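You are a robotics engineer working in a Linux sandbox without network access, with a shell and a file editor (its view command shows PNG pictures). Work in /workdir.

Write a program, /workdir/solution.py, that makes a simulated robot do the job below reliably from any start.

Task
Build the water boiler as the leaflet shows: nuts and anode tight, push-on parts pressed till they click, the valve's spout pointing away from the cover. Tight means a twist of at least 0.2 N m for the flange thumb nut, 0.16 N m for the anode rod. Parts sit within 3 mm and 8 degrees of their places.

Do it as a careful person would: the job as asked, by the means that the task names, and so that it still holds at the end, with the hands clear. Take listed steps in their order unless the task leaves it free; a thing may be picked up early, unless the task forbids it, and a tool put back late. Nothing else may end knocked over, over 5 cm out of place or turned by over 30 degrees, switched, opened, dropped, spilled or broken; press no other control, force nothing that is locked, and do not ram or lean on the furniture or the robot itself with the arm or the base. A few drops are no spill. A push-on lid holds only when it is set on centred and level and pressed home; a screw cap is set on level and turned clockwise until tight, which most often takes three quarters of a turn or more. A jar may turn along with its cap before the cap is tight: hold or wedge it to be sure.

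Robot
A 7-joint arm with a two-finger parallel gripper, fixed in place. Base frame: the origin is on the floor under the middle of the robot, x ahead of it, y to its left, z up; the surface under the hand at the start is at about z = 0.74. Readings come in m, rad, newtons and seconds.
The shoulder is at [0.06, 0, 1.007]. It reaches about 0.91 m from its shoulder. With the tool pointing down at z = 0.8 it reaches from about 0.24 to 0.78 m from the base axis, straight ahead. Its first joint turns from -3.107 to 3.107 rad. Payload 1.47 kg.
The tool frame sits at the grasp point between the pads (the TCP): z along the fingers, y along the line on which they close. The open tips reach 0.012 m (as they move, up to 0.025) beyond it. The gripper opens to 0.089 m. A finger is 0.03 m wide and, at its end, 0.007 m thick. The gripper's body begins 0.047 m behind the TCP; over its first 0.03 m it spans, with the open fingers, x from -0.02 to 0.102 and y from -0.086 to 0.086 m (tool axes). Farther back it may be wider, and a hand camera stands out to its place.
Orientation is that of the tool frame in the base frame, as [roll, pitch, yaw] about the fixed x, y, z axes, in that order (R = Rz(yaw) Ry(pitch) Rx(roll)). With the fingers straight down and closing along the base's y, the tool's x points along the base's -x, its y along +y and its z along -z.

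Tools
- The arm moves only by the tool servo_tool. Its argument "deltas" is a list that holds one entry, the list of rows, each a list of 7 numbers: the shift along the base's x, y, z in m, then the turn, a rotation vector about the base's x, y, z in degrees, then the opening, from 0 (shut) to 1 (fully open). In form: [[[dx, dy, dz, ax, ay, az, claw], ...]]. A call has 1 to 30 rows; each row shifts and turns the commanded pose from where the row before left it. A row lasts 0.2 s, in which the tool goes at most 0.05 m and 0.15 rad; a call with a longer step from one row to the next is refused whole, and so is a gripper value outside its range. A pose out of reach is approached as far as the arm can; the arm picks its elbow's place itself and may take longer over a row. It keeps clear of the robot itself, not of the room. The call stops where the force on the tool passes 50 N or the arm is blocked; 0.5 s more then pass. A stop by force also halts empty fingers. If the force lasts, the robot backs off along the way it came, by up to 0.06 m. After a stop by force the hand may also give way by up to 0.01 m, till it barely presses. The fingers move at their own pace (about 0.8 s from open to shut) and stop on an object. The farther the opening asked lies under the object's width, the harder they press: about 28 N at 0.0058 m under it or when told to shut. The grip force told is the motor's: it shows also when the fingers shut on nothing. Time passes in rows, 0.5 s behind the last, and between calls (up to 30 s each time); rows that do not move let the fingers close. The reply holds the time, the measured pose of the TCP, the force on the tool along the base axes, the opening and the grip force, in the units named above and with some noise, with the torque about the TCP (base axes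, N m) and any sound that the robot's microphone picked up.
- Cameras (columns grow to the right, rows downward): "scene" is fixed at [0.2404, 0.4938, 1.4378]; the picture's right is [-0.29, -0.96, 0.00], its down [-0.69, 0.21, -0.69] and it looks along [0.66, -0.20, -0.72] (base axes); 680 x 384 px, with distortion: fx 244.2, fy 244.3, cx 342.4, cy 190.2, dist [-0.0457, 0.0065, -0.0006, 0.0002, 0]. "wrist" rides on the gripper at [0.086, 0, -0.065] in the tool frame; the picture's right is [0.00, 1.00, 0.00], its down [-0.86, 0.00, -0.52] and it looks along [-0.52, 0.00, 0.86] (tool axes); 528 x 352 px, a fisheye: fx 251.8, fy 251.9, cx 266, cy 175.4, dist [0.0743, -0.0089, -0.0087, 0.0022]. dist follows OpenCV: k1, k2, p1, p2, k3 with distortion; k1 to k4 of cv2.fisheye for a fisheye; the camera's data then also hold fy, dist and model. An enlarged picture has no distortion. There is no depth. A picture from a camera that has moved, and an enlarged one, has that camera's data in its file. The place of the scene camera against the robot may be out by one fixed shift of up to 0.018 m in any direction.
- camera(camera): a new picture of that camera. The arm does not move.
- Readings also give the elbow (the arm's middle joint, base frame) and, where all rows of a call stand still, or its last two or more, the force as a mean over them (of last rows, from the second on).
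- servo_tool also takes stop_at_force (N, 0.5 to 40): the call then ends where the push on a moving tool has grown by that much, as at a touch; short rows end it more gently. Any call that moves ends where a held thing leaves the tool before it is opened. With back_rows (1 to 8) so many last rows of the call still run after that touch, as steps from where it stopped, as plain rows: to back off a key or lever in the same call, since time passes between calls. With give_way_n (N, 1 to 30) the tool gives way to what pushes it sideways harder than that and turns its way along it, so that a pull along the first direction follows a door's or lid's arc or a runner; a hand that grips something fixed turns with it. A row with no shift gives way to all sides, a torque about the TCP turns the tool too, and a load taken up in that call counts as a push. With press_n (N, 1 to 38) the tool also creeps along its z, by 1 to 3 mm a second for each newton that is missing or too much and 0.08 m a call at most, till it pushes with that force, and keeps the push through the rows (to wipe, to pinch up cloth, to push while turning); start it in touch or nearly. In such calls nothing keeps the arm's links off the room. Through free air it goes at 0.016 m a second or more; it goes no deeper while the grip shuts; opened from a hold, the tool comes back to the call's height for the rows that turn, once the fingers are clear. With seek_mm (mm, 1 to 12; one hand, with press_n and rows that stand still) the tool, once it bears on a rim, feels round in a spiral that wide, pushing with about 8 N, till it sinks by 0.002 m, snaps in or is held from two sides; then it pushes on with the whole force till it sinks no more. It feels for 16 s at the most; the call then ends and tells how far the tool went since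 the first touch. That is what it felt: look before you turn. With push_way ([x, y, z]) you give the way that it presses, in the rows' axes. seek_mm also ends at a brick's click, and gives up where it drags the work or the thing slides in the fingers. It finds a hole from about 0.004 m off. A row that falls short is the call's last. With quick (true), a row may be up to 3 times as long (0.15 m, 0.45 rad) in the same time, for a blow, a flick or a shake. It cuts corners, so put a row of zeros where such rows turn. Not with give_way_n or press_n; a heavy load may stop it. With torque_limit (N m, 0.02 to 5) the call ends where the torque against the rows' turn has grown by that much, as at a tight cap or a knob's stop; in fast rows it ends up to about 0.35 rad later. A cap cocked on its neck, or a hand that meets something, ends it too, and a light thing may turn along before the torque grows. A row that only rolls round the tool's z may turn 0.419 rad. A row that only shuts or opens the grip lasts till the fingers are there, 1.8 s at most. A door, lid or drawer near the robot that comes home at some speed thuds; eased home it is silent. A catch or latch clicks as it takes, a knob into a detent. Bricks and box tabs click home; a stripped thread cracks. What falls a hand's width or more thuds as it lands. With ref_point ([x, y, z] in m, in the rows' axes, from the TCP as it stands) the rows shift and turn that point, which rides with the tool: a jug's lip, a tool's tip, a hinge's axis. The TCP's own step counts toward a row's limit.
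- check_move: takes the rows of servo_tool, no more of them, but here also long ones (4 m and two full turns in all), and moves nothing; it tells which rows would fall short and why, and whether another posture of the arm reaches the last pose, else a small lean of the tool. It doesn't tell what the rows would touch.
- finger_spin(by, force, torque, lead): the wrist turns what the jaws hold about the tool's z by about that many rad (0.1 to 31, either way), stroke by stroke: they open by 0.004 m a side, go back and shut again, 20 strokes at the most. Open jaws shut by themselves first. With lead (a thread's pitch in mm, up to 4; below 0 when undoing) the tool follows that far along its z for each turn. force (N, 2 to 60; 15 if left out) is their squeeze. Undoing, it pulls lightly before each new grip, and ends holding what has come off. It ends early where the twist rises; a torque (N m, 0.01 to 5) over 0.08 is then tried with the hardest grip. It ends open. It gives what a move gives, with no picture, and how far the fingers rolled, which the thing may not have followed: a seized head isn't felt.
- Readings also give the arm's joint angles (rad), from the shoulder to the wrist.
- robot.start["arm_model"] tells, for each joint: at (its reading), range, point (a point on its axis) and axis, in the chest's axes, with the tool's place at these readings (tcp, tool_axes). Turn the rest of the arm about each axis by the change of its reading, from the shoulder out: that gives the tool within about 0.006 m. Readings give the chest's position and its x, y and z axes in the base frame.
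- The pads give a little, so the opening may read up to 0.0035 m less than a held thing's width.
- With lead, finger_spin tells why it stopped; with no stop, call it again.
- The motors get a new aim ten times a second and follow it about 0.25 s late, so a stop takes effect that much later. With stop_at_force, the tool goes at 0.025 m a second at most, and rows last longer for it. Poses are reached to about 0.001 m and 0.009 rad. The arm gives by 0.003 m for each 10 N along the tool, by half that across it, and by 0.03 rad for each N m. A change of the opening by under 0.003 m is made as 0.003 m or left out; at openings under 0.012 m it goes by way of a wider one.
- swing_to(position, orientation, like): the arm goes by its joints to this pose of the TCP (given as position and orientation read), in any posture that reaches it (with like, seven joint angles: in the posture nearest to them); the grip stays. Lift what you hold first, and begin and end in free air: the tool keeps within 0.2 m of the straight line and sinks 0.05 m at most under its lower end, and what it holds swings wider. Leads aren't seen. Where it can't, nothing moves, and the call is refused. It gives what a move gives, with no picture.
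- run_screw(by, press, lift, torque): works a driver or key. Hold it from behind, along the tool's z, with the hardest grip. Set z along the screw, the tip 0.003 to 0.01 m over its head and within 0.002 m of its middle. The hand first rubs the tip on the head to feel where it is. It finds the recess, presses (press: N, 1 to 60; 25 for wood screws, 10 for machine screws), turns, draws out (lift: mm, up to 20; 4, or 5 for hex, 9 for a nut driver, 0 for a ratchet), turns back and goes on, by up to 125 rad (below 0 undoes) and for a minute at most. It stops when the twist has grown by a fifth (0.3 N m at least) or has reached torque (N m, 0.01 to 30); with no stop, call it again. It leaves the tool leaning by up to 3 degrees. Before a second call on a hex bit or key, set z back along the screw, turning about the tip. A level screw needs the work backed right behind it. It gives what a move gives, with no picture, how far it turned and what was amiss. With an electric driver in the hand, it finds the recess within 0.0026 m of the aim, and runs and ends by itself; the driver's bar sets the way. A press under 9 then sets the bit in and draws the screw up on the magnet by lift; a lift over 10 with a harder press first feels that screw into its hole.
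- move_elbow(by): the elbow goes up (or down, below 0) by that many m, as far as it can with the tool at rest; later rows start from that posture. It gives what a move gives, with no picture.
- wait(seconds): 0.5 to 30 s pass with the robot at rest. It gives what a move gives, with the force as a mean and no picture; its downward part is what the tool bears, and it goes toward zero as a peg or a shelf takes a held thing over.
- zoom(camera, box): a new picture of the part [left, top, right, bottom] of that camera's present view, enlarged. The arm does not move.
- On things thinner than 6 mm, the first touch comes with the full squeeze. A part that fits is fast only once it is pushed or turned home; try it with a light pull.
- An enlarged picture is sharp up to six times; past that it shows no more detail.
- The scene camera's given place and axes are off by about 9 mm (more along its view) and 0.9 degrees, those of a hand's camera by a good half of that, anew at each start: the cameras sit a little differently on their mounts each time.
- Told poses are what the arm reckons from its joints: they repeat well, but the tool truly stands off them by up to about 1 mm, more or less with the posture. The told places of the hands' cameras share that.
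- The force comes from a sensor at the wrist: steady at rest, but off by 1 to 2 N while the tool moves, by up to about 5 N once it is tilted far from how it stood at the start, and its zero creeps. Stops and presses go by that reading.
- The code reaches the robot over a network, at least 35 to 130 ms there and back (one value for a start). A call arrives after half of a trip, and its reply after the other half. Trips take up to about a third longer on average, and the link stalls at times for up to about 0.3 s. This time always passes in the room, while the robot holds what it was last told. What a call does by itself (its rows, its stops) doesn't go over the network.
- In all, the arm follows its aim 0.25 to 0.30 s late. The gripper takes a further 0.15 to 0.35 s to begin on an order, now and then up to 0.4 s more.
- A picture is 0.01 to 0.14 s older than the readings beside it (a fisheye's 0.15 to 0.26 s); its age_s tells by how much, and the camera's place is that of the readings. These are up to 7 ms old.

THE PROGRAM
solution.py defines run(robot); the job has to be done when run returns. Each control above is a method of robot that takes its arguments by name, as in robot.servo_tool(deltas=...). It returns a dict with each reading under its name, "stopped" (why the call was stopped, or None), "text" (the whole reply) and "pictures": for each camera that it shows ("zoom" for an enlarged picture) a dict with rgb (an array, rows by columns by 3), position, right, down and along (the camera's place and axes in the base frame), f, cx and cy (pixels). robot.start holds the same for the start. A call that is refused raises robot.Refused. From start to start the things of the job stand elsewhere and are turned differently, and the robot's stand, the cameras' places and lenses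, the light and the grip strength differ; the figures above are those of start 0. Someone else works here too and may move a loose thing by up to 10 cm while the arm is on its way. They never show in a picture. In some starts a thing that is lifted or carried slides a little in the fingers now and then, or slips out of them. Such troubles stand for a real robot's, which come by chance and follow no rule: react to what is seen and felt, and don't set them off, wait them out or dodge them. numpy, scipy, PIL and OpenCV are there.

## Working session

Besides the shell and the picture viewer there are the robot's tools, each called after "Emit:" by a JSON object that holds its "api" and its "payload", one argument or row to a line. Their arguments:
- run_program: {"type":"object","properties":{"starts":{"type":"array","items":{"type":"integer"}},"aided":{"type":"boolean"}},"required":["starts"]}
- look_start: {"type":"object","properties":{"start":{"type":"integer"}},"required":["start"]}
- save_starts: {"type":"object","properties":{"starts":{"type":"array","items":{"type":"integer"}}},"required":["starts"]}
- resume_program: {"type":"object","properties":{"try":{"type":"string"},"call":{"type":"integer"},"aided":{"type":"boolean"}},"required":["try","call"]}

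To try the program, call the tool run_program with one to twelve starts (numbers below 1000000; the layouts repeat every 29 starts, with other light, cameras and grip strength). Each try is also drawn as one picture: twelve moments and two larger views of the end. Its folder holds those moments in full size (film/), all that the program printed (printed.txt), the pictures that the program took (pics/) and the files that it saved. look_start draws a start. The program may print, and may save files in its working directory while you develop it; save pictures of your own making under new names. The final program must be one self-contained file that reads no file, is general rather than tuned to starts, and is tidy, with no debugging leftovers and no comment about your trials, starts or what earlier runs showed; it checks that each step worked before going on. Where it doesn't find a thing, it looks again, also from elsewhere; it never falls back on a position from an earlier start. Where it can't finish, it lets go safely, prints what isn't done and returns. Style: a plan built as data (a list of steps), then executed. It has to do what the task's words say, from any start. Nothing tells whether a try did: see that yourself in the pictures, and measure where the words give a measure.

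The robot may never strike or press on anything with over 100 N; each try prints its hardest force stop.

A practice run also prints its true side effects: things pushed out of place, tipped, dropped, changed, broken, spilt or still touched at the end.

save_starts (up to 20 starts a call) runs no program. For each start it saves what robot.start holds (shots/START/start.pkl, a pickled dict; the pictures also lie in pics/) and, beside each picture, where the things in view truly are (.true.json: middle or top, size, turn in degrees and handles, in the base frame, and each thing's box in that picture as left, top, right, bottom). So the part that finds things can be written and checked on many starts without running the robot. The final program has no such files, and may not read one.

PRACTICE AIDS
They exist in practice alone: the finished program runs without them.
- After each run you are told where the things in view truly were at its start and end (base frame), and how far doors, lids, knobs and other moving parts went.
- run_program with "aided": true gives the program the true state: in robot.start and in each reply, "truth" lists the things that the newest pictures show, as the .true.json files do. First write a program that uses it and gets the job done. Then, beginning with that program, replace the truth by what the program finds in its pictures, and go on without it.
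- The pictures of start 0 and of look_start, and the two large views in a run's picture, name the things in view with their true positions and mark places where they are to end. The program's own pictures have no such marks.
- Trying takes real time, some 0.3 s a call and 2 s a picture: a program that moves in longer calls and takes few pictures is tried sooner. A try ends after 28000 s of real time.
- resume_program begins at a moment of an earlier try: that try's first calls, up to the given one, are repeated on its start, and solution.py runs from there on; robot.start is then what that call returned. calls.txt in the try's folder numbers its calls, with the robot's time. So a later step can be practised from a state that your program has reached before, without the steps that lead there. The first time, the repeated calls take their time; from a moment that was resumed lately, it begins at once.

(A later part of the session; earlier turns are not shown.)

```bash
cd /workdir && cat src/60_find.py src/62_study.py
```

```text
# ---------------------------------------------------------------- finding things

CELL, GRID_CORNER, GRID = 2 * MM, np.array([-0.6, -1.1]), np.array([950, 1150])


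def cell_of(points):
    return np.clip(np.rint((points[..., :2] - GRID_CORNER) / CELL), 0, GRID - 1).astype(int)


def place_of(cells):
    return GRID_CORNER + CELL * np.asarray(cells)


def cells_inside(corners):
    return cv2.fillConvexPoly(np.zeros(GRID, np.uint8), np.int32(np.rint((corners - GRID_CORNER) / CELL))[:, ::-1].copy(), 1)


def distance_to_zero(cells):
    return cv2.distanceTransform(np.uint8(cells), cv2.DIST_L2, 5) * CELL


class TopView:
    """The table as seen from straight above, put together from several pictures."""

    def __init__(self, pictures):
        self.pictures = pictures
        self.unexplained = [np.full(p.likeness["table"].shape, 255, np.uint8) for p in pictures]
        for picture, mask in zip(pictures, self.unexplained):
            self.blank(picture, mask, hand_at(picture.width).shape, picture.tool)

    @staticmethod
    def blank(picture, mask, shape, pose):
        for skin in shape.skins:
            points = apply(pose, skin)
            points = points[(points - picture.eye) @ picture.camera[:3, 2] > 0.02]
            if len(points):
                cv2.fillConvexPoly(mask, cv2.convexHull(np.int32(np.rint(picture.project(points) / 2))), 0)

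    def explain(self, shape, pose):
        """Leaves the pixels of a known thing out of all later searches."""
        for picture, mask in zip(self.pictures, self.unexplained):
            self.blank(picture, mask, shape, pose)

    def layer(self, colour, z):
        """How like a colour the level plane at height z looks, by cells along x and y."""
        sums = np.zeros((*GRID, 2), np.float32)
        for picture, mask in zip(self.pictures, self.unexplained):
            rows, columns = picture.rgb.shape[:2]
            corners = picture.on_plane([(0, 0), (columns, 0), (0, rows), (columns, rows)], z)[:, :2]
            cells = cell_of(corners)
            low, size = cells.min(0), np.ptp(cells, axis=0)
            if size.min() > 0:
                plane = np.column_stack([(0, CELL, 0), (CELL, 0, 0), np.r_[place_of(low), z] - picture.eye])
                lens = np.array([[picture.f, 0, picture.centre[0]], [0, picture.f, picture.centre[1]], [0, 0, 2]])
                sums[low[0]:low[0] + size[0], low[1]:low[1] + size[1]] += cv2.warpPerspective(
                    np.dstack([picture.likeness[colour] & mask, mask]), lens @ picture.camera[:3, :3].T @ plane,
                    (int(size[1]), int(size[0])), flags=cv2.INTER_LINEAR | cv2.WARP_INVERSE_MAP)
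        return sums[..., 0] / np.maximum(sums[..., 1], 255)

    def guesses(self, thing, rest, area, count):
        """The likeliest poses in the area of a thing that lies in some way, each with its score."""
        patches, anchor, yaws = pattern(thing.shape, rest)
        size = thing.shape.reach / CELL
        stride = max(1, int(size / 20))
        layers = [self.layer(patch.colour, TABLE_Z + patch.height) for patch in patches]
        likely = (cv2.blur(layers[0], (2 * stride + 1,) * 2) * area)[::stride, ::stride]
        cells = np.argwhere(likely > 0.2)
        cells = cells[np.argsort(-likely[tuple(cells.T)])[:30000]] * stride
        index = cells @ [GRID[1], 1]

        def score(index, yaw, every):
            product = 1.0
            for layer, patch in zip(layers, patches):
                steps = np.rint(patch.probes[::every] @ turn(z=yaw)[:2, :2].T / CELL).astype(int) @ [GRID[1], 1]
                shown = layer.take(index[:, None] + steps, mode="clip") @ patch.signs[::every] * every
                product = product * np.maximum(0.95 * shown + 0.05, 0.02) ** patch.weight
            return product

        scores = np.zeros((len(cells), len(yaws)))
        for k, yaw in enumerate(yaws):
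            best = np.argsort(-score(index, yaw, 6))[:10000 // len(yaws)]
            scores[best, k] = score(index[best], yaw, 1)
        if thing.kind == "leaflet":
            scores *= np.abs(wrap(yaws - heading(place_of(cells).T)[:, None])) < 40 * DEG
        found = []
        while len(found) < count and scores.size and scores.max() > 0.12:
            best, k = np.unravel_index(scores.argmax(), scores.shape)
            found.append((scores[best, k], standing_at(*place_of(cells[best]), yaw=yaws[k]) @ anchor))
            near = norm(cells - cells[best]) < max(0.6 * size, 8)
            scores[np.ix_(near, np.abs(wrap(yaws - yaws[k])) < 2)] = 0
        return found


@dataclass
class Patch:
    """An area of one colour. Probes with a sign below zero lie just outside it, where the colour should end."""
    colour: str
    height: float
    probes: np.ndarray
    signs: np.ndarray
    weight: float


@functools.lru_cache(maxsize=None)
def pattern(shape, rest):
    """A lying thing from above: its patches, its pose at them, and the turns that are worth trying."""
    pose = resting(shape, rest)
    axis, step = np.linspace(*(1.15 * shape.reach + 10 * MM) * np.array([-1, 1]), 121, retstep=True)
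    flat = np.stack(np.meshgrid(axis, axis, indexing="ij"), -1).reshape(-1, 2)
    heights, which = shape.from_above(pose, flat)
    colours = np.array([s.colour for s in shape.solids] + [""])[which]
    bands = np.rint((heights - np.median(heights[which >= 0])) / 0.04)

    def depth(mask):
        return ndimage.distance_transform_edt(mask.reshape(121, 121)).ravel() * step

    def telling(mask):
        return np.sqrt(mask.sum()) * (0.1 if colours[mask][0] == "wood" else 1)

    masks = [(colours == c) & (bands == b) for c, b in sorted(set(zip(colours, bands))) if c]
    masks = [mask for mask in masks if mask.sum() * step ** 2 > 30 * MM ** 2 and heights[mask].mean() < 0.14]
    masks.sort(key=telling, reverse=True)
    deepest = flat[depth(masks[0]) > 0.8 * depth(masks[0]).max()]
    centre = deepest[norm(deepest - deepest.mean(0)).argmin()]
    chance, patches = np.random.default_rng(0), []
    for mask in masks:
        colour, weight = colours[mask][0], telling(mask) / sum(map(telling, masks))
        round_it = (depth(~mask) > 2 * MM) & (depth(~mask) < 6 * MM + 0.1 * shape.reach) & (colours != colour) & (colour != "table")
        probes = np.vstack([chance.choice(flat[m], 60) for m in (mask, round_it) if m.any()]) - centre
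        patches.append(Patch(colour, heights[mask].mean(), probes, np.repeat([1, -0.8], 60)[:len(probes)] / 60, weight))
    turned = rest[0] % 180 or shape is SHAPES["valve"] or any(isinstance(s, Block) for s in shape.solids)
    yaws = np.linspace(0, 2 * np.pi, int(np.clip(shape.reach / MM, 20, 72)) if turned else 1, endpoint=False)
    return patches, shift(*-centre) @ pose, yaws


def table_tint(pictures):
    """The yellowness and redness of the commonest warm colour in the pictures."""
    tones = np.concatenate([p.tones[::4, ::4, 1:].reshape(-1, 2) for p in pictures])
    counts, bins, _ = np.histogram2d(*tones.T, 100, [[-0.2, 0.8]] * 2, weights=np.clip(tones.sum(1), 0, 1) ** 3)
    peak = np.unravel_index(ndimage.gaussian_filter(counts, 1.5).argmax(), counts.shape)
    return np.float32([0, *(bins[list(peak)] + 0.005)])


def table_outline(view):
    """The corners of the table top."""
    bare = np.uint8(cv2.blur(view.layer("table", TABLE_Z), (5, 5)) > 0.6)
    bare = cv2.morphologyEx(bare, cv2.MORPH_OPEN, np.ones((15, 15), np.uint8))
    _, labels, stats, _ = cv2.connectedComponentsWithStats(cv2.dilate(bare, np.ones((31, 31), np.uint8)))
    if len(stats) < 2:
        raise Trouble("the table was not seen")
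    cells = np.argwhere((labels == 1 + stats[1:, cv2.CC_STAT_AREA].argmax()) & (bare > 0))
    return place_of(cv2.boxPoints(cv2.minAreaRect(np.int32(cells))))


def lying_frame(pose):
    """Level axes, with x along the heading of the pose's axis."""
    return turn(z=heading(pose[:3, 2]))


def measure(pictures, thing, pose, others, slack):
    """Fits a thing at rest, which may be slack mm from the pose; returns its pose and how sure that is."""
    shape = thing.shape
    skin = apply(pose, shape.skin[::len(shape.skin) // 60 + 1])
    others = [(s, p) for s, p in others if norm(apply(p, s.middle) - skin.mean(0)) < s.reach + shape.reach + 0.12]
    shown = sorted(((p.sees(skin, others).mean(), k) for k, p in enumerate(pictures)), reverse=True)
    pictures = [pictures[k] for share, k in shown[:3] if share > max(0.15, 0.6 * shown[0][0])]
    if not pictures:
        return pose, 0.0
    lies, swing = abs(pose[2, 2]) < 0.95, min(slack * MM / shape.reach / DEG, 12)
    swing *= lies or thing.kind != "valve"   # the spout's edges are easily mistaken for those of its shadow
    rise = 3 if thing.kind == "element" else 1.5 if lies and thing.kind in ("anode", "thermostat") else 0.7
    pose, share = fit_shape(pictures, shape, pose, (slack, slack, rise, 0, 3 * lies, swing), lying_frame(pose), others)
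    return pose, trust_from(share, colour_match(pictures, shape, pose, others))


# ---------------------------------------------------------------- things that have tumbled

PALETTE = list(COLOURS)
WAYS = np.array([np.sqrt(1 - z * z) * level(2.39996 * k) + z * UP for k, z in enumerate(np.linspace(-0.996, 0.996, 250))])


@functools.lru_cache(maxsize=None)
def aspects(shape):
    """For each of the ways: points spread over what is seen of a shape from there, their colours, and the area seen."""
    axis, step = np.linspace(-1.1 * shape.reach, 1.1 * shape.reach, 60, retstep=True)
    screen, points, colours, areas = np.array(list(itertools.product(axis, axis, [0]))), [], [], []
    for way in WAYS:
        eye = shape.middle + (0.15 + 2 * shape.reach) * way
        rays = unit(shape.middle + apply(turn(*swing_onto(UP, way)), screen) - eye)
        far, which = shape.cast(np.eye(4), eye, rays)
        hits = np.flatnonzero(which >= 0)
        picked = hits[np.linspace(0, len(hits) - 1, 160).astype(int)]
        points.append(eye + rays[picked] * far[picked, None])
        colours.append([PALETTE.index(shape.solids[k].colour) for k in which[picked]])
        areas.append(len(hits) * step ** 2)
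    return np.array(points), np.array(colours), np.array(areas)


class Surprise:
    """For each colour, how much likelier it makes the pixels of a picture than the known things do."""

    def __init__(self, picture, known, area):
        likeness, size = picture.likeness, picture.likeness["table"].shape
        self.picture, self.rays = picture, picture.rays(2 * np.moveaxis(np.indices(size)[::-1], 0, -1))
        self.far = (TABLE_Z - picture.eye[2]) / np.minimum(self.rays[..., 2], -1e-3)
        cells = cell_of(picture.eye + self.rays * self.far[..., None])
        colours = np.where(area[cells[..., 0], cells[..., 1]], "table", "anything")
        for shape, pose in [(hand_at(picture.width).shape, picture.tool), *known]:
            far, which = (values.reshape(size) for values in shape.cast(pose, picture.eye, self.rays.reshape(-1, 3)))
            painted = "anything" if shape is SHAPES["leaflet"] else np.array([s.colour for s in shape.solids])[which]
            colours, self.far = np.where(far < self.far, painted, colours), np.minimum(far, self.far)
        expected = np.max([cv2.dilate(np.uint8(colours == colour), np.ones((5, 5), np.uint8)) * likeness.get(colour, 255)
                           for colour in np.unique(colours)], axis=0)
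        self.gains = np.log((np.float32([likeness[colour] for colour in PALETTE]) + 50) / (np.float32(expected) + 30))
        self.gains[:, ~np.isin(colours, PALETTE)] = 0

    def gain(self, shape, rotations, origins):
        """How much likelier the picture is with the shape at each of many poses."""
        points, colours, areas = aspects(shape)
        eyes = np.einsum("kij,ki->kj", rotations, self.picture.eye - origins) - shape.middle
        ways = (eyes @ WAYS.T).argmax(1)
        points = points[ways] @ rotations.transpose(0, 2, 1) + origins[:, None]
        pixels = self.picture.project(points)
        seen = self.picture.holds(pixels)
        columns, rows = np.moveaxis(np.rint(pixels / 2).astype(int) * seen[..., None], -1, 0)
        seen &= norm(points - self.picture.eye) < self.far[rows, columns] + 2 * MM
        return (self.gains[colours[ways], rows, columns] * seen).mean(1) * areas[ways] / areas.mean()

    def spots(self, shape):
        """Points round which much of a shape's colours shows, each with the share of it that does."""
        _, colours, areas = aspects(shape)
        pixel = 2 * np.median(self.far) / self.picture.f
        window, shown = (int(2 * shape.reach / pixel) | 1,) * 2, 0.0
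        for colour, count in zip(*np.unique(colours, return_counts=True)):
            fresh = cv2.morphologyEx(np.float32(self.gains[colour] > 1), cv2.MORPH_OPEN, np.ones((3, 3), np.uint8))
            amount = cv2.boxFilter(fresh, -1, window, normalize=False, borderType=cv2.BORDER_CONSTANT) * pixel ** 2 / areas.mean()
            shown = shown + np.sqrt(np.clip(amount * colours.size / count, 0, 1)) * count / colours.size
        shown = cv2.GaussianBlur(shown ** 2, (0, 0), window[0] / 6)
        peaks = np.argwhere((shown > 0.15) & (shown == ndimage.maximum_filter(shown, window)))
        return [(shown[row, column], self.picture.eye + self.rays[row, column] * (self.far[row, column] - shape.reach / 2))
                for row, column in peaks]


def hunt(surprises, shape, centre, relief):
    """Lets many random poses climb toward what the pictures show; returns the best few that differ."""
    chance, skin = np.random.default_rng(0), (shape.skin - shape.middle)[::len(shape.skin) // 150 + 1]

    def judge(rotations, middles):
        points = skin @ rotations.transpose(0, 2, 1) + middles[:, None]
        middles[:, 2] += np.maximum(TABLE_Z - points[..., 2].min(1), -np.maximum(relief.room(points, 4).min(1) - 2 * MM, 0))
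        return sum(s.gain(shape, rotations, middles - rotations @ shape.middle) for s in surprises)

    rotations = Rotation.random(800, 0).as_matrix()
    middles = centre + chance.normal(0, 0.01 + 0.15 * shape.reach, (800, 3))
    worth = judge(rotations, middles)
    for count, size in zip(np.geomspace(300, 40, 60).astype(int), np.geomspace(0.3, 0.02, 60)):
        kept = np.argsort(-worth)[:count]
        rotations, middles, worth = rotations[kept], middles[kept], worth[kept]
        steps = chance.normal(0, size, (count, 6)) * (chance.random((count, 6)) < 0.6)
        turned, shifted = rotations @ Rotation.from_rotvec(steps[:, :3] * [1.5, 1.5, 4]).as_matrix(), middles + 0.7 * shape.reach * steps[:, 3:]
        new_worth = judge(turned, shifted)
        better = new_worth > worth
        rotations[better], middles[better], worth[better] = turned[better], shifted[better], new_worth[better]
    poses = []
    for k in np.argsort(-worth):
        if all(angle_between(rotations[k][:, 2], pose[:3, 2]) > 25 * DEG for pose in poses):
            poses.append(pose_of(middles[k] - rotations[k] @ shape.middle, rotations[k]))
    return poses[:3]


def end_over_end(shape, pose):
    return pose @ turn_about(shape.middle * UP, (np.pi, 0, 0))


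def plumbed(shape, pose):
    """The pose with its axis made vertical if it nearly is."""
    swing = swing_onto(pose[:3, 2], np.copysign(UP, pose[2, 2]))
    return turn_about(apply(pose, shape.middle), swing) @ pose if norm(swing) < 5 * DEG else pose


def appraise(surprises, shape, pose, others):
    """How well pictures from several sides bear a pose out: a worth to rank poses by, and a trust."""
    pictures, worth, borne, borders = [s.picture for s in surprises], 0.0, 0.0, 0.0
    for surprise, picture in zip(surprises, pictures):
        seen = fit_shape([picture], shape, pose, (0.5, 0.5, 0.5, 0.5, 0.5, 0.5), others=others)[0]
        outline = Outline(picture, shape, seen, 4, others, 5000)
        girth = 2 * np.sqrt(np.pi * aspects(shape)[2].mean()) / outline.gap
        offset, strength = outline.nearest(1.0)
        support = (np.abs(offset) < 1.5) * strength
        worth += (support - 0.4).sum() / girth + 0.5 * surprise.gain(shape, seen[None, :3, :3], seen[None, :3, 3])[0]
        borne, borders = borne + support[outline.border].sum(), borders + max(outline.border.sum(), 0.3 * girth)
    return worth / len(pictures), trust_from(borne / borders, colour_match(pictures, shape, pose, others))


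def find_pose(surprises, shape, seeds, others, relief):
    """The pose of a shape that may lie in any way near the first of some likely poses, and the trust in it."""
    pictures, found = [s.picture for s in surprises], hunt(surprises, shape, apply(seeds[0], shape.middle), relief)
    swing = min(3 * MM / shape.reach / DEG, 7)
    guesses = [*seeds, *found, *(end_over_end(shape, pose) for pose in (seeds[0], *found[:2]))]
    poses = [plumbed(shape, fit_shape(pictures, shape, pose, (2.5, 2.5, 3, swing, swing, 3), pose, others)[0]) for pose in guesses]
    verdicts = [appraise(surprises, shape, pose, others) for pose in poses]
    return poses[verdicts.index(max(verdicts))], max(verdicts)[1]


def fit_held(picture, shape, expected, others, area):
    """The pose of a shape between the fingers, where it may have slid or swung about the pads."""
    axes, closing = turn(z=heading(picture.tool[:3, 1]) - np.pi / 2), picture.tool[:3, 1]
    pads = UP * apply(inverse(expected) @ picture.tool, 0.018 * UP)
    pivot, twist = apply(expected, pads), 0.5 if shape is SHAPES["valve"] else 3
    nod = 3 if any(shape is SHAPES[kind] for kind in PEGS) else 0.3
    seen, share = fit_shape([picture], shape, expected, (2, 1, 2.5, 0.5, nod, twist), axes, others, pads)
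    if share < 0.7:
        surprise, swings = Surprise(picture, others, area), np.arange(-90, 91, 6) * DEG
        slides = [shift(*apply(axes, (x * MM, 0, z * MM))) for x in range(-6, 7, 3) for z in range(-9, 4, 3)]
        poses = np.array([[slide @ turn_about(pivot, swing * closing) @ expected for slide in slides] for swing in swings])
        gains = np.array([surprise.gain(shape, row[:, :3, :3], row[:, :3, 3]) for row in poses])
        guesses = [poses[k, gains[k].argmax()] for k in np.argsort(-gains.max(1))[:5:2]]
        guesses += [turn_about(pivot, swing * DEG * closing) @ expected for swing in (0, -15, 15, -30, 30)]
        fits = [seen] + [fit_shape([picture], shape, guess, (3, 1, 4, 0.5, 6, twist), axes, others, pads)[0] for guess in guesses]
        seen = max(fits, key=lambda fit: appraise([surprise], shape, fit, others)[0] - 0.15 * (fit is not fits[0])
                   - 0.2 * min(norm(turn_between(expected, fit)), 0.5))
    if shape.is_round:
        seen = seen @ turn(z=heading((inverse(seen) @ turn(*swing_onto(expected[:3, 2], seen[:3, 2])) @ expected)[:3, 0]))
    if shape.reach < 0.035:   # one picture tells distance poorly, so small parts are taken to slide downward only
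        ray, ahead = apply(seen, pads) - picture.eye, axes[:3, 0]
        seen = shift(*ray * ((pivot - apply(seen, pads)) @ ahead) / max(ray @ ahead, 0.03)) @ seen
    return seen


def spout_turn(picture, pose):
    """By how much the spout of an upright valve, seen from above, stands off the x axis of a pose."""
    probes = np.array(list(itertools.product(np.arange(20, 29), np.arange(-8, 8.1, 0.5), [31.5]))) * MM
    signs, yaws = np.where(np.abs(probes[:, 1]) < 4.4 * MM, 1, -1), np.arange(-180, 180, 0.5) * DEG
    pixels = picture.project([apply(pose @ turn(z=yaw), probes) for yaw in yaws])
    shown = ndimage.gaussian_filter1d(sample(np.float32(picture.likeness["brass"]), pixels / 2) @ signs, 4, mode="wrap")
    return yaws[shown.argmax()]
```

```bash
cd /workdir && cat src/65_scene.py src/70_plan.py
```

```text
# ---------------------------------------------------------------- what is where

STOCK = {"tank": 1, "leaflet": 1, "cover": 1, "element": 1, "rack": 1, "stand": 1, "thermostat": 1, "blue collar": 1,
         "red collar": 1, "anode cap": 1, "anode": 1, "valve": 1, "gasket": 1, "knob": 1, "pipe cap": 1, "lamp": 1,
         "bush": 4, "nut": 4}
PARTS = set(STOCK) - {"tank", "leaflet", "rack", "stand"}
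PEGS = {"anode", "thermostat", "lamp"}
SURE, FAIR = 0.7, 0.48


def is_toppled(kind, pose):
    return kind not in PEGS | {"valve"} and tilt(pose) > 20 * DEG


@dataclass(eq=False)
class Thing:
    """Something on the table. While its trust is zero it is lost, and its pose is where it was last seen."""
    kind: str
    shape: Shape
    pose: np.ndarray = None
    trust: float = 0.0
    disturbed: bool = False                      # whether it may have turned over unseen
    misses: list = field(default_factory=list)   # tool poses at which taking it has failed

    @property
    def middle(self):
        return apply(self.pose, self.shape.middle)

    @property
    def skin(self):
        return apply(self.pose, self.shape.skin)

    @property
    def is_doubtful(self):
        return self.kind in PARTS and (self.disturbed or self.trust < SURE or is_toppled(self.kind, self.pose))


@functools.lru_cache(maxsize=100)
def top_of(shape, pose_numbers):
    """The cells under a posed shape, and its heights there."""
    pose = np.reshape(pose_numbers, (4, 4))
    cells = cell_of(apply(pose, shape.skin))
    window = tuple(slice(low, high + 1) for low, high in zip(cells.min(0), cells.max(0)))
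    cells = np.moveaxis(np.mgrid[window], 0, -1)
    return window, shape.from_above(pose, place_of(cells.reshape(-1, 2)))[0].reshape(cells.shape[:2])


class Relief:
    """The heights of all that the hand has to keep clear of, cell by cell."""

    def __init__(self, ground, solids):
        self.heights, self.widened = ground.copy(), {}
        for shape, pose in solids:
            window, heights = top_of(shape, tuple(pose.flat))
            self.heights[window] = np.maximum(self.heights[window], np.rint(heights / MM))

    def room(self, points, margin):
        """How high each point is over all that lies within margin mm of it sideways."""
        if margin not in self.widened:
            size = 2 * round(margin * MM / CELL) + 1
            self.widened[margin] = cv2.dilate(self.heights, cv2.getStructuringElement(cv2.MORPH_ELLIPSE, (size, size)))
        cells = cell_of(points)
        return points[..., 2] - self.widened[margin][cells[..., 0], cells[..., 1]] * MM

    def crowding(self, tool, opening):
        """A cost that is 0 where the hand has ample room and grows to infinity where it would touch."""
        hand, cost = hand_at(opening), 0.0
        for points, gap, margins in ((hand.fingers, 1.8 * MM, (8, 6, 4, 2)), (hand.rest, 5 * MM, (16, 10, 6, 4))):
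            points = apply(tool, points)
            cost += next((c for c, m in zip((0, 0.3, 0.8, 2), margins) if self.room(points, m).min() > gap), np.inf)
        return cost

    def hides(self, point, eye):
        way = eye - point
        return self.room(point + np.outer(np.arange(0.02, norm(way), 0.005), unit(way)), 2).min() < 0


class Scene:
    """The table and the things on it."""

    def __init__(self, shoulder):
        self.shoulder = shoulder
        self.things = [Thing(kind, SHAPES[kind]) for kind, count in STOCK.items() for _ in range(count)]
        self.tank, self.mirages = self.things[0], []   # mirages: points at which a closer look found nothing
        self.inland, self.area, self.ground = None, np.ones(GRID, bool), np.full(GRID, TABLE_Z / MM + 280, np.int16)

    def set_table(self, corners):
        """Takes all that lies well beyond the table's far sides as wall, and the robot's column as a post."""
        table = cells_inside(corners)
        self.inland, self.area = distance_to_zero(table), distance_to_zero(1 - table) < 0.03
        sides = np.roll(corners, -1, axis=0) - corners
        front = np.abs(((self.shoulder[:2] - corners) * unit(sides)[:, ::-1] * [1, -1]).sum(1)).argmin()
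        opened = np.roll(corners, -front, axis=0)
        opened[:2] += unit(opened[1] - opened[2])
        beyond = distance_to_zero(1 - cells_inside(opened))
        self.ground = np.select([beyond > 0.2, beyond > 0], [1500, TABLE_Z / MM + 30], TABLE_Z / MM).astype(np.int16)
        cv2.circle(self.ground, tuple(map(int, cell_of(self.shoulder)[::-1])), round(0.085 / CELL), 1150, -1)

    def of_kind(self, kind):
        return [thing for thing in self.things if thing.kind == kind]

    def solids(self, *but, lost=False):
        return [(t.shape, t.pose) for t in self.things if t.pose is not None and t not in but and (t.trust or lost)]

    def relief(self, *but):
        return Relief(self.ground, self.solids(*but, lost=True))

    def is_taken(self, thing, pose):
        """Whether a known thing fills much of the space that this thing would need."""
        core = apply(pose, thing.shape.middle + 0.8 * (thing.shape.skin[::3] - thing.shape.middle))
        return any((other.shape.distance(other.pose, core) < -MM).mean() > 0.25
                   for other in self.things if other.trust and {thing.kind, other.kind} != {"element", "stand"})

    def is_worth_a_look(self, point):
        return norm((point - self.shoulder)[:2]) < 1.0 and all(norm(point - mirage) > 0.025 for mirage in self.mirages)

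    def offers(self, view, thing, count):
        """Poses at which the pictures show a lost thing, each with its trust, the likeliest first."""
        guesses = [guess for rest in RESTS[thing.kind] for guess in view.guesses(thing, rest, self.area, count)
                   if thing.kind not in PARTS or self.is_worth_a_look(apply(guess[1], thing.shape.middle))]
        slack, best = 3 + min(thing.shape.reach / MM / 20, 7), max([0] + [score for score, _ in guesses])
        fits = [measure(view.pictures, thing, pose, self.solids(), slack) for score, pose in guesses if score > 0.45 * best]
        return sorted(fits, key=lambda fit: 0.2 * is_toppled(thing.kind, fit[0]) - fit[1])

    def search(self, pictures, kinds=STOCK):
        """Looks for lost things in pictures taken from above; the surest finds are booked first."""
        view, offers = TopView(pictures), {}
        for shape, pose in self.solids():
            view.explain(shape, pose)
        for choosy, kind in itertools.product((True, False), STOCK):
            lost = [thing for thing in self.of_kind(kind) if kind in kinds and not thing.trust]
            key = kind, len(self.solids())
            if lost and key not in offers:
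                offers[key] = self.offers(view, lost[0], len(lost) + 2)
            for pose, trust in offers.get(key, []):
                doubtful = SHAPES[kind].reach < 0.08 and (trust < SURE or is_toppled(kind, pose))
                if lost and trust > FAIR and not (choosy and doubtful) and not self.is_taken(lost[0], pose):
                    lost.sort(key=lambda t: 1 if t.pose is None else norm(t.pose[:3, 3] - pose[:3, 3]))
                    thing = lost.pop(0)
                    thing.pose, thing.trust, thing.disturbed = pose, trust, thing.pose is not None
                    view.explain(thing.shape, pose)

    def refresh(self, pictures):
        """Checks the things in pictures from above, and looks for those that have gone."""
        gone = {}
        for thing in (thing for thing in self.things if thing.trust):
            showing = [p for p in pictures if p.sees(thing.skin[::7], self.solids(thing)).mean() > 0.75]
            if showing:
                pose, trust = measure(showing, thing, thing.pose, self.solids(thing), 3)
                if trust < max(0.4, 0.7 * thing.trust):
                    gone[thing] = thing.trust
                elif thing.shape.reach < 0.1 or norm(pose[:3, 3] - thing.pose[:3, 3]) > 5 * MM:
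                    thing.pose = pose
        for thing in gone:
            thing.trust = 0.0
        self.search(pictures, set(STOCK) - PARTS)
        for thing, trust in gone.items():
            if thing.kind not in PARTS and not thing.trust:   # it has not moved, but something lies on it
                thing.trust = trust
        self.search(pictures, PARTS)

    def surprises(self, pictures, thing):
        return [Surprise(picture, self.solids(thing), self.inland > 0) for picture in pictures]

    def suspect(self, pictures, thing):
        """Books a lost part, with little trust, at the likeliest spot where its colours are not accounted for."""
        spots = [spot for surprise in self.surprises(pictures, thing) for spot in surprise.spots(thing.shape)
                 if self.is_worth_a_look(spot[1])]
        if spots:
            thing.pose, thing.trust = shift(*max(spots, key=lambda spot: spot[0])[1] - thing.shape.middle), 0.1

    def free_spots(self, thing):
        """Places on the table that are easy to reach and have room all round, the best first."""
        rise = self.relief(thing).heights * MM - TABLE_Z
        room = np.minimum.reduce([distance_to_zero(rise < 0.003), distance_to_zero(rise < 0.05) - 0.035, self.inland - 0.03])
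        cells = np.argwhere(room[::10, ::10] > 0.7 * thing.shape.reach + 0.005) * 10
        places = place_of(cells)
        cost = (np.maximum(thing.shape.reach + 0.05 - room[tuple(cells.T)], 0) * 10 + norm(places - thing.middle[:2])
                + np.maximum(np.abs(norm(places - self.shoulder[:2]) - 0.5) - 0.08, 0) * 6)
        spots = []
        for place in places[np.argsort(cost)[:700]]:
            if all(norm(place - spot) > 0.1 for spot in spots):
                spots.append(place)
        return spots[:8]


# ---------------------------------------------------------------- the plan

@dataclass(frozen=True)
class Step:
    """A part and its place on the tank. Heights are those of the part's foot over the tank's, in mm."""
    part: str
    place: tuple
    entry: float      # where the part first meets what takes it
    captive: float    # from where on it cannot fall off any more
    loose: float      # how far it slides without being fastened
    home: float       # where it ends
    fastening: str = "lay"
    torque: float = 0.0   # N m
    pitch: float = 0.0    # mm
    turns: int = 24       # how many turns about its axis are as good as each other

    def pose(self, height, yaw=0.0):
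        return at(*self.place, height) @ turn(z=yaw)

    @property
    def has_spout(self):
        return self.turns == 1

    def has_entered(self, height):
        return height < self.loose + min(5, (self.entry - self.loose) / 2)


PLAN = [
    Step("gasket", FLANGE, 106, 103, 100, 100),
    Step("element", FLANGE, 113, 66, 43, 43, turns=4),
    *[Step("bush", stud, 144, 137, 116, 116) for stud in STUDS],
    *[Step("nut", stud, 144, 139, 135, 128, "screw", torque=0.3, pitch=1.25) for stud in STUDS],
    Step("anode", ANODE_BOSS, 107, 75, 44, 33.5, "screw", torque=0.25, pitch=1.75),
    Step("thermostat", FLANGE, 137.5, 90, 54.5, 53.5, "click"),
    Step("anode cap", ANODE_BOSS, 122.5, 112, 101, 100, "click"),
    Step("cover", FLANGE, 191, 108, 101, 100, "click", turns=4),
    Step("lamp", LAMP_HOLDER, 110, 105, 101, 100.5, "click"),
    Step("knob", FLANGE, 191, 185, 181, 180, "click"),
    Step("blue collar", COLD_PIPE, 134, 132.5, 100, 100),
    Step("red collar", HOT_PIPE, 134, 132.5, 100, 100),
    Step("pipe cap", HOT_PIPE, 134, 126, 116.5, 115.5, "click"),
    Step("valve", COLD_PIPE, 134, 124, 119, 114, "click", turns=1),
]
HOVER = 22   # mm over the entry, where a part and its place are measured

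# The solids that a part is held by, if not its first one.
HANDLES = {"element": [1, 2], "anode": [1], "thermostat": [1], "cover": [1], "lamp": [0, 1], "valve": [0, 1]}
# Height and opening at which the finger tips press on parts that have something standing in their middle.
PRESS_SPOTS = {"thermostat": (0.105, 0.015), "cover": (0.078, 0.02)}
RINGS = {"gasket", "bush", "blue collar", "red collar"}   # these fit either way up


def head_of(kind):
    """The topmost solid that a part is held by."""
    return SHAPES[kind].solids[HANDLES.get(kind, [0])[-1]]


# ---------------------------------------------------------------- choosing a grasp

APPROACH, RELEASE_GAP = 0.06, 0.009
PAD_SPOTS = np.array(list(itertools.product((0, 4, -4, 8, -8, 11, -11, 14, -14), (*np.arange(-10.5, 8), 9, 11, 14)))) * MM


@dataclass
class Grasp:
    cost: float
    grip: np.ndarray     # the part's pose in the tool frame
    target: np.ndarray   # where the part is let go
    width: float
    opening: float


def pinches(kind, pose):
    """The ways to pinch a part: the line of closing, the width, and points that the pads may bear on, 1 mm apart."""
    shape, axis = SHAPES[kind], pose[:3, 2]
    across = unit(np.cross(UP, axis)) if abs(axis[2]) < 0.99 else pose[:3, 0]
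    ring = np.array([np.cos(a) * across + np.sin(a) * np.cross(axis, across) for a in np.arange(36) * 10 * DEG])
    if kind == "element" and abs(axis[2]) < 0.6:
        plate = shape.solids[0]
        edge = max((level(k * np.pi / 2) for k in range(4)), key=lambda way: way @ pose[2, :3])
        line = apply(pose @ plate.place, np.outer(plate.half[0] - np.arange(25) * MM, edge))
        yield from ((side * axis, 2 * plate.half[2], line) for side in (-1, 1))
    for solid in (shape.solids[k] for k in HANDLES.get(kind, [0])):
        line = apply(pose, np.outer(np.arange(solid.low + MM / 2, solid.high, MM), UP))
        yield from ((way, 2 * solid.radius, line) for way in ring if abs(way[2]) < 0.51)
        for low, high in {(solid.low, solid.high), (0.0, 2 * shape.middle[2])}:
            if abs(axis[2]) < 0.3 and high - low < 0.07:
                radius = 0.9 * (solid.radius if low else min(s.radius for s in shape.solids[:2]))
                for skew in (0, 10, -10, 20, -20) if kind == "lamp" and not low else (0,):
                    way = apply(turn(z=skew * DEG), axis)
                    width = np.ptp(apply(pose, shape.skin) @ way) if skew else high - low
                    yield from ((side * way, width, apply(pose, (low + high) / 2 * UP) + radius * ring) for side in (-1, 1))


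class GraspPlanner:
    """Finds a grasp with which the hand can both take a thing and let it go at one of the targets."""

    def __init__(self, arm, relief, thing, targets, slant=(-50, 60), headroom=APPROACH):
        """slant holds the least and most lean of the tool at a target, in degrees; below zero the camera is on
        the low side. headroom is the height from which the tool has to come straight down there."""
        self.arm, self.relief, self.thing, self.targets = arm, relief, thing, targets
        self.slant, self.headroom = np.array(slant) * DEG, max(headroom, APPROACH)
        self.strains = {}

    def strain(self, tool, headroom):
        """A cost for the arm's posture at a pose that it comes to from straight above."""
        key = (headroom, *np.rint(tool[:3, 3] / 0.01), *np.rint(tool[:3, 1:3].ravel() * 20))
        if key not in self.strains:
            solve, self.strains[key] = self.arm.kinematics.solve, np.inf
            low = solve(tool)
            if low is not None and self.relief.room(self.arm.kinematics.forearm(low), 16).min(initial=1) > 0.01:
                high = solve(shift(z=headroom) @ tool)
                if high is not None and np.abs(high - low).max() < 1.2:
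                    self.strains[key] = (1.5 * (solve(shift(z=max(TABLE_Z + 0.19 - tool[2, 3], 0)) @ tool) is None)
                                         + 0.05 * low[6] ** 2 + Kinematics.TWIST @ low ** 2
                                         + 2 * max(0.9 - low[3], low[3] - 2.7, abs(low[6]) - 2.6, -0.5 - low[5], 0)
                                         + 8 * max(low[0] - 1.55, 0))
        return self.strains[key]

    def cost_at(self, part, grip, opening, headroom=APPROACH):
        tool = part @ inverse(grip)
        cost = self.relief.crowding(tool, opening)
        if np.isfinite(cost):
            eye = apply(tool, self.arm.mount[:3, 3]) + 0.05 * UP
            cost += self.strain(tool, headroom) + self.relief.hides(apply(tool, 0.02 * UP), eye)
        return cost

    def best_target(self, grip, width):
        """The lowest cost of letting go with a grip, and the target that has it."""
        costs = [self.cost_at(target, grip, width + RELEASE_GAP, self.headroom) + 0.002 * k for k, target in enumerate(self.targets)]
        return min(costs), self.targets[np.argmin(costs)]

    def attitudes(self):
        """The tool's turns that are worth trying, each with a first cost."""
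        for closing, width, bearing in pinches(self.thing.kind, self.thing.pose):
            down = unit(closing * closing[2] - UP)
            for lean in np.r_[-60:61:10, -15:16:10] * DEG:
                tool = pose_of(bearing.mean(0), np.column_stack([np.cross(closing, down), closing, down])) @ turn(y=lean)
                there = self.targets[0] @ inverse(self.thing.pose) @ tool
                slant = np.arctan2(there[2, 0], -there[2, 2])
                if self.slant[0] - DEG < slant < self.slant[1] + DEG and abs(there[2, 1]) < 0.55:
                    endwise = abs(closing @ self.thing.pose[:3, 2])
                    missed = sum(norm(turn_between(miss, tool)) < 30 * DEG for miss in self.thing.misses)
                    cost = lean ** 2 + 2.5 * abs(slant) + 6 * closing[2] ** 2 + endwise * (31 - 30 * endwise) + 2 * missed
                    if self.thing.kind == "valve" and tilt(self.thing.pose) < 20 * DEG:
                        cost += 2 * abs(closing @ self.thing.pose[:3, 0])   # the fingers keep well clear of the spout
                    yield cost, tool, width, bearing

    def grips(self, attitude, width, bearing):
        """Grips in one attitude, by where on the pads the part is held, each with a cost; the firmest first."""
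        thing, tips = self.thing, np.vstack([hand_at(width).tips, hand_at(width + 0.008).tips])
        origins = np.c_[-PAD_SPOTS[:, 0], np.zeros(len(PAD_SPOTS)), PAD_SPOTS[:, 1] - tip_depth(width)]
        on_pad = apply(inverse(attitude), bearing) - origins[:, None]
        inset = np.minimum(15 * MM - np.abs(on_pad[..., 0]), tip_depth(width) - on_pad[..., 2])
        firmness = np.clip(inset / (4 * MM), 0, 1).sum(1)
        tips = apply(attitude, tips + origins[:, None])
        shut, wide = thing.shape.distance(thing.pose, tips).reshape(len(tips), 2, -1).min(2).T
        good = (firmness > 1.5) & (shut > -0.6 * MM) & (wide > 1.8 * MM)
        for move in (np.eye(4), self.targets[0] @ inverse(thing.pose)):
            good &= self.relief.room(apply(move, tips), 2).min(1) > 1.8 * MM
        costs = 8 / np.clip(firmness, 0.1, 14) + (PAD_SPOTS[:, 0] / 0.014) ** 2 + 0.1 * np.abs(PAD_SPOTS[:, 1]) / 0.014
        good = [k for k in np.argsort(costs) if good[k]]
        columns = [[k for k in good if PAD_SPOTS[k, 0] == x] for x in set(PAD_SPOTS[good, 0])]
        for k in sorted((k for column in columns for k in column[:7:3]), key=costs.__getitem__):
            yield costs[k], inverse(attitude @ shift(*origins[k])) @ thing.pose

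    def spares_part(self, grip, width, opening):
        """Whether the hand meets the part with nothing but its pads, also on its way down to it and up from it."""
        shape, shut, wide = self.thing.shape, hand_at(width), hand_at(opening)
        lifts = np.array([lift * (grip @ inverse(pose))[:3, 2] for pose in (self.thing.pose, self.targets[0])
                          for lift in np.arange(0, 0.02 + shape.reach, 0.012)])[:, None]
        return (shape.distance(grip, shut.fingers).min() > -0.6 * MM and shape.distance(grip, shut.rest).min() > 4 * MM
                and shape.distance(grip, wide.fingers[::3] + lifts).min() > 1.8 * MM
                and shape.distance(grip, wide.rest[::2] + lifts).min() > 4 * MM)

    def best(self):
        best, found = None, 0
        for first_cost, attitude, width, bearing in sorted(self.attitudes(), key=lambda option: option[0]):
            if best and (first_cost + 0.6 > best.cost or found > 40):
                break
            for grip_cost, grip in self.grips(attitude, width, bearing):
                taking, opening = min((self.cost_at(self.thing.pose, grip, width + gap) + extra, width + gap)
                                      for gap, extra in ((0.016, 0), (0.008, 0.6)))
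                cost = first_cost + grip_cost + taking
                if cost >= (best.cost if best else np.inf) or not self.spares_part(grip, width, opening):
                    continue
                leaving, target = self.best_target(grip, width)
                if np.isfinite(leaving):
                    found += 1
                    if not best or cost + leaving < best.cost:
                        best = Grasp(cost + leaving, grip, target, width, opening)
                    break
        return best
```

```bash
cd /workdir && cat src/75_pilot.py
```

```text
# ---------------------------------------------------------------- moving about and looking

TILE_BOX, TILE_LEAN = [146, 0, 386, 240], 18.5 * DEG
SURVEY = [(0.38, (-50, -14, 22, 58, 94)), (0.6, (100, 75, 50, 25, 0, -25, -50)), (0.76, (-40, -14, 12, 38, 64, 90))]
CALIBRATION_VIEWS = [(-140, 0, 0.24), (-50, 0, 0.22), (0, 25, 0.27), (50, 0, 0.22), (140, 0, 0.24)]
STUDY_VIEWS = [(-135, 42), (-45, 42), (0, 0), (45, 42), (135, 42)]


class Pilot:
    """Takes the hand and what it holds from place to place, clear of the scene, and looks round."""

    def __init__(self, robot):
        self.arm = Arm(robot)
        self.scene = Scene(self.arm.kinematics.shoulder)
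        self.held = self.grip = self.span = None   # the part in the fingers, its pose in the tool frame, its width

    def on_table(self, radius, angle):
        return np.r_[self.scene.shoulder[:2], TABLE_Z] + radius * level(angle)

    def polar(self, point):
        way = point[:2] - self.scene.shoulder[:2]
        return norm(way), heading(way)

    def route(self, goal, joints, bulge, relief):
        """Poses on the way to the goal and their cost. A held part is kept low, and well over the table."""
        arm, hand = self.arm, hand_at(max(self.arm.width, self.arm.opening))
        cargo = apply(self.grip, self.held.shape.skin) if self.held else hand.tips
        body, stride = np.vstack([hand.fingers[::5], hand.rest, cargo]), 0.02 if self.held else 0.035
        rough = np.array([apply(arm.kinematics.forward(q)[0], body[::40]) for q in np.linspace(arm.joints, joints, 9)])
        shares = np.linspace(0, 1, 2 + int(norm(np.diff(rough, axis=0)).sum(0).max() / stride))
        postures = arm.joints + np.outer(shares, joints - arm.joints)
        poses = np.array([arm.aim] + [arm.kinematics.forward(posture)[0] for posture in postures[1:]])
        clouds = [np.vstack([apply(pose, body), arm.kinematics.forearm(q)]) - pose[:3, 3] for pose, q in zip(poses, postures)]
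        asides = [bulge * np.sin(np.pi * share) * level(self.polar(pose[:3, 3])[1]) for pose, share in zip(poses, shares)]
        lowest = np.where(bool(self.held) & (shares % 1 > 0), 0, poses[:, 2, 3])
        slopes = np.maximum(np.abs(np.subtract.outer(*[np.arange(len(shares))] * 2)) - 1, 0) * 1.2 * stride
        for _ in range(3):
            poses[:, :3, 3] += asides
            heights = [max(pose[2, 3] + (0.014 if self.held else 0.025) - relief.room(cloud + pose[:3, 3], 20).min(),
                           TABLE_Z + 0.045 - cloud[:, 2].min()) for pose, cloud in zip(poses, clouds)]
            poses[:, 2, 3] = (np.maximum(heights, lowest) - slopes).max(1)
            asides = np.array([arm.kinematics.overreach(pose) for pose in poses])
            if norm(asides).max() < 0.008:
                break
        else:
            return poses, np.inf
        poses[:, :3, 3] += asides
        places = poses[:, :2, 3]
        risk = (np.maximum(0.15 - self.scene.inland[tuple(cell_of(places).T)], 0)
                + np.maximum(norm(places - self.scene.shoulder[:2]) - 0.6, 0)).mean() if self.held else 0
        return poses, poses[:, 2, 3].mean() + 0.4 * abs(bulge) + risk

    def travel(self, goal):
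        """Goes straight up as far as needed, over what is in the way, and straight down to the goal."""
        arm, joints, relief = self.arm, self.arm.kinematics.solve(goal, 0), self.scene.relief(self.held)
        if joints is None:
            raise Trouble("a pose is out of reach")
        poses, cost = min((self.route(goal, joints, bulge, relief) for bulge in (0, -0.1, 0.1, -0.2)), key=lambda route: route[1])
        if cost > 1.45:
            raise Trouble("no free way was found")
        for leg in ([poses[0]], poses[1:], [goal]):
            if len(leg) > 1 or norm(leg[0] - arm.aim).max() > MM:
                self.glide(*leg, step=0.03 if self.held else 0.045, rest=0)
            if len(leg) > 1:
                arm.raise_elbow()

    def glide(self, *poses, **options):
        """A move through free air, which has to end at its goal with the held part still there."""
        arm = self.arm
        for _ in range(4):
            done = arm.move(*poses, **options)
            self.check_hold()
            if done:
                return
            if arm.stopped and "left the tool" not in arm.stopped:
                break
            arm.raise_elbow()
            poses = poses[np.argmin([norm(pose - arm.pose).sum() for pose in poses]):]
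        raise Trouble(f"the arm did not get where it was going ({arm.stopped})")

    def rise(self, height):
        self.glide(shift(z=height) @ self.arm.aim, step=0.015)

    def check_hold(self):
        arm, thing = self.arm, self.held
        if thing and arm.reply["finger_force"] < (0.8 if thing.kind == "gasket" else 6):
            thing.pose = standing_at(*apply(arm.pose @ self.grip, thing.shape.middle)[:2]) @ resting(thing.shape, RESTS[thing.kind][0])
            thing.trust, self.held = 0.0, None
            raise Trouble(f"the {thing.kind} is not in the fingers")

    def view_from_above(self, point, height=0.36, farthest=0.76, aside=(0, 0, 0)):
        """A picture of the table round a point, or None if the camera cannot get there."""
        arm, relief, (radius, angle) = self.arm, self.scene.relief(), self.polar(point)
        arm.opening = FULL_OPENING
        for outward, yaw in itertools.product((0, 0.07, -0.07, -0.15), (0, 60, -60, 120, -120)):
            eye = self.on_table(np.clip(radius, 0.3, farthest) + outward, angle) + height * UP + aside
            attitude = turn(*swing_onto(-UP, self.on_table(radius, angle) - eye)) @ hand_down(angle + yaw * DEG, TILE_LEAN)
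            tool = shift(*eye) @ attitude @ shift(*-arm.mount[:3, 3])
            joints = arm.kinematics.solve(tool)
            if joints is not None and joints[1] > -0.8 and relief.room(apply(tool, hand_at(FULL_OPENING).rest), 20).min() > 0.02:
                self.travel(tool)
                if np.abs(joints - arm.joints).max() > 0.2:
                    arm.swing(tool, joints)
                arm.rows([STILL])
                return arm.enlarge(TILE_BOX)
        return None

    def sweep(self, turned=0.0, **options):
        """Pictures of all of the table that is in reach."""
        points = [self.on_table(radius, angle * DEG + turned) for radius, angles in SURVEY for angle in angles]
        points = [p for p in points if self.scene.area[tuple(cell_of(ball(p, 0.1)).T)].any()]
        return [picture for picture in (self.view_from_above(p, 0.42, **options) for p in points) if picture]

    def calibrate(self, pictures):
        """Finds the tank roughly, looks at it from all sides and learns from that where the camera sits."""
        arm, scene, view = self.arm, self.scene, TopView(pictures)
        scene.set_table(table_outline(view))
        for thing in (scene.tank, *scene.of_kind("leaflet")):
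            guesses = view.guesses(thing, UPRIGHT, scene.area, 3)
            fits = [fit_shape([max(pictures, key=lambda p: p.sees(apply(pose, thing.shape.skin[::9])).sum())],
                              thing.shape, pose, (14, 14, 8, 0, 0, 4)) + (score,) for score, pose in guesses]
            if fits:
                thing.pose = max(fits, key=lambda fit: fit[1] * fit[2])[0]
                thing.pose[2, 3] = TABLE_Z
                view.explain(thing.shape, thing.pose)
        if scene.tank.pose is None:
            raise Trouble("the tank was not seen")
        centre, relief, views = apply(scene.tank.pose, 0.11 * UP), scene.relief(), []
        for yaw, lean, far in CALIBRATION_VIEWS:
            tool = shift(*centre) @ hand_down(self.polar(centre)[1] + yaw * DEG, lean * DEG) @ shift(*-apply(arm.mount, [0, -0.2 * far, far]))
            if arm.kinematics.solve(tool) is not None and relief.room(apply(tool, hand_at(FULL_OPENING).rest), 30).min() > 0.02:
                self.travel(tool)
                arm.rows([STILL])
                views.append(arm.enlarge([116, 0, 416, 300]))
        mount, pose, trust = fit_mount(views, scene.tank.shape, scene.tank.pose, arm.told_mount) if len(views) > 2 else (None, None, 0)
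        if trust < 0.55:
            raise Trouble("the tank could not be measured")
        arm.mount, scene.tank.pose, scene.tank.trust = mount, pose, trust

    def survey(self, turned=0.0):
        """Finds the table and all that stands on it."""
        pictures = self.sweep(turned, farthest=0.6)
        self.arm.tint = self.arm.tint + table_tint(pictures)
        for picture in pictures:
            picture.tint = np.float32(self.arm.tint)
        self.calibrate(pictures)
        for picture in pictures:
            picture.remount(self.arm.mount)
        self.scene.set_table(table_outline(TopView(pictures)))
        self.scene.search(pictures)
        (element,), (stand,) = self.scene.of_kind("element"), self.scene.of_kind("stand")
        if element.trust and not stand.trust:
            stand.pose, stand.trust = standing_at(*element.pose[:2, 3], yaw=heading(element.pose[:3, 0])), FAIR

    def view_closely(self, thing, yaw, slope):
        """A picture of a thing from about this side and this far from straight above (both in degrees), or None."""
        arm, relief, sights = self.arm, self.scene.relief(), self.scene.relief(thing)
        arm.opening = FULL_OPENING
        for share, turned, far in itertools.product((1, 0.55), (0, 25, -25) if slope else (0, 60, -60, 120, -120), (1, 1.3, 1.7)):
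            side = self.polar(thing.middle)[1] + (yaw + turned) * DEG
            eye = thing.middle + far * (0.15 + 2 * thing.shape.reach) * unit(UP + np.tan(share * slope * DEG) * level(side))
            tool = shift(*eye) @ hand_down(side, 0 if slope else TILE_LEAN) @ shift(*-arm.mount[:3, 3])
            joints, hand = arm.kinematics.solve(tool), hand_at(FULL_OPENING)
            if (joints is not None and relief.room(apply(tool, np.vstack([hand.tips, hand.rest])), 20).min() > 0.025
                    and not sights.hides(thing.middle + 0.5 * thing.shape.reach * UP, eye)):
                self.travel(tool)
                arm.rows([STILL])
                return arm.look(ball(thing.middle, thing.shape.reach + 0.05))
        return None

    def study(self, thing, *seeds):
        """Looks from all sides at where a thing seems to be and works out how it lies; returns whether it is there."""
        scene = self.scene
        pictures = [picture for picture in (self.view_closely(thing, *view) for view in STUDY_VIEWS) if picture]
        thing.trust = 0.0
        if pictures:
            others, relief = scene.solids(thing), Relief(scene.ground, scene.solids(thing))
            pose, trust = find_pose(scene.surprises(pictures, thing), thing.shape, [thing.pose, *seeds], others, relief)
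            if thing.kind in RINGS and pose[:3, 2] @ (UP - level(self.polar(thing.middle)[1]) / 2) < 0:
                pose = end_over_end(thing.shape, pose)
            if trust > FAIR:
                thing.pose, thing.trust, thing.disturbed = pose, trust, False
        return thing.trust > 0

    def glimpses(self, thing):
        """Lists of pictures that may show a thing: of where it was last seen, of round about, and of all the table."""
        if thing.pose is not None:
            last = thing.middle
            ways = [level(self.polar(last)[1] + angle * DEG) for angle in (45, 135, 225, 315)]
            views = [(last, 0)] + [(last + 0.06 * way, 0.08 * way) for way in ways] + [(last + 0.22 * way, 0) for way in ways]
            yield from ([picture] for picture in (self.view_from_above(point, aside=aside) for point, aside in views) if picture)
        yield self.sweep(12 * DEG)

    def locate(self, thing, patience=None):
        """Finds out, in so many glimpses at most, where a thing is now and how it lies; returns whether it was found."""
        scene, last = self.scene, thing.pose
        scene.mirages = []
        for pictures in itertools.islice(self.glimpses(thing), patience):
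            scene.refresh(pictures)
            for _ in range(2 + len(pictures) // 4):
                if not thing.trust and thing.kind in PARTS:
                    scene.suspect(pictures, thing)
                if not thing.trust:
                    break
                if not thing.is_doubtful or self.study(thing):
                    return True
                scene.mirages.append(thing.middle)
                scene.search(pictures)
        thing.pose, thing.trust = last, 0.0
        return False
```

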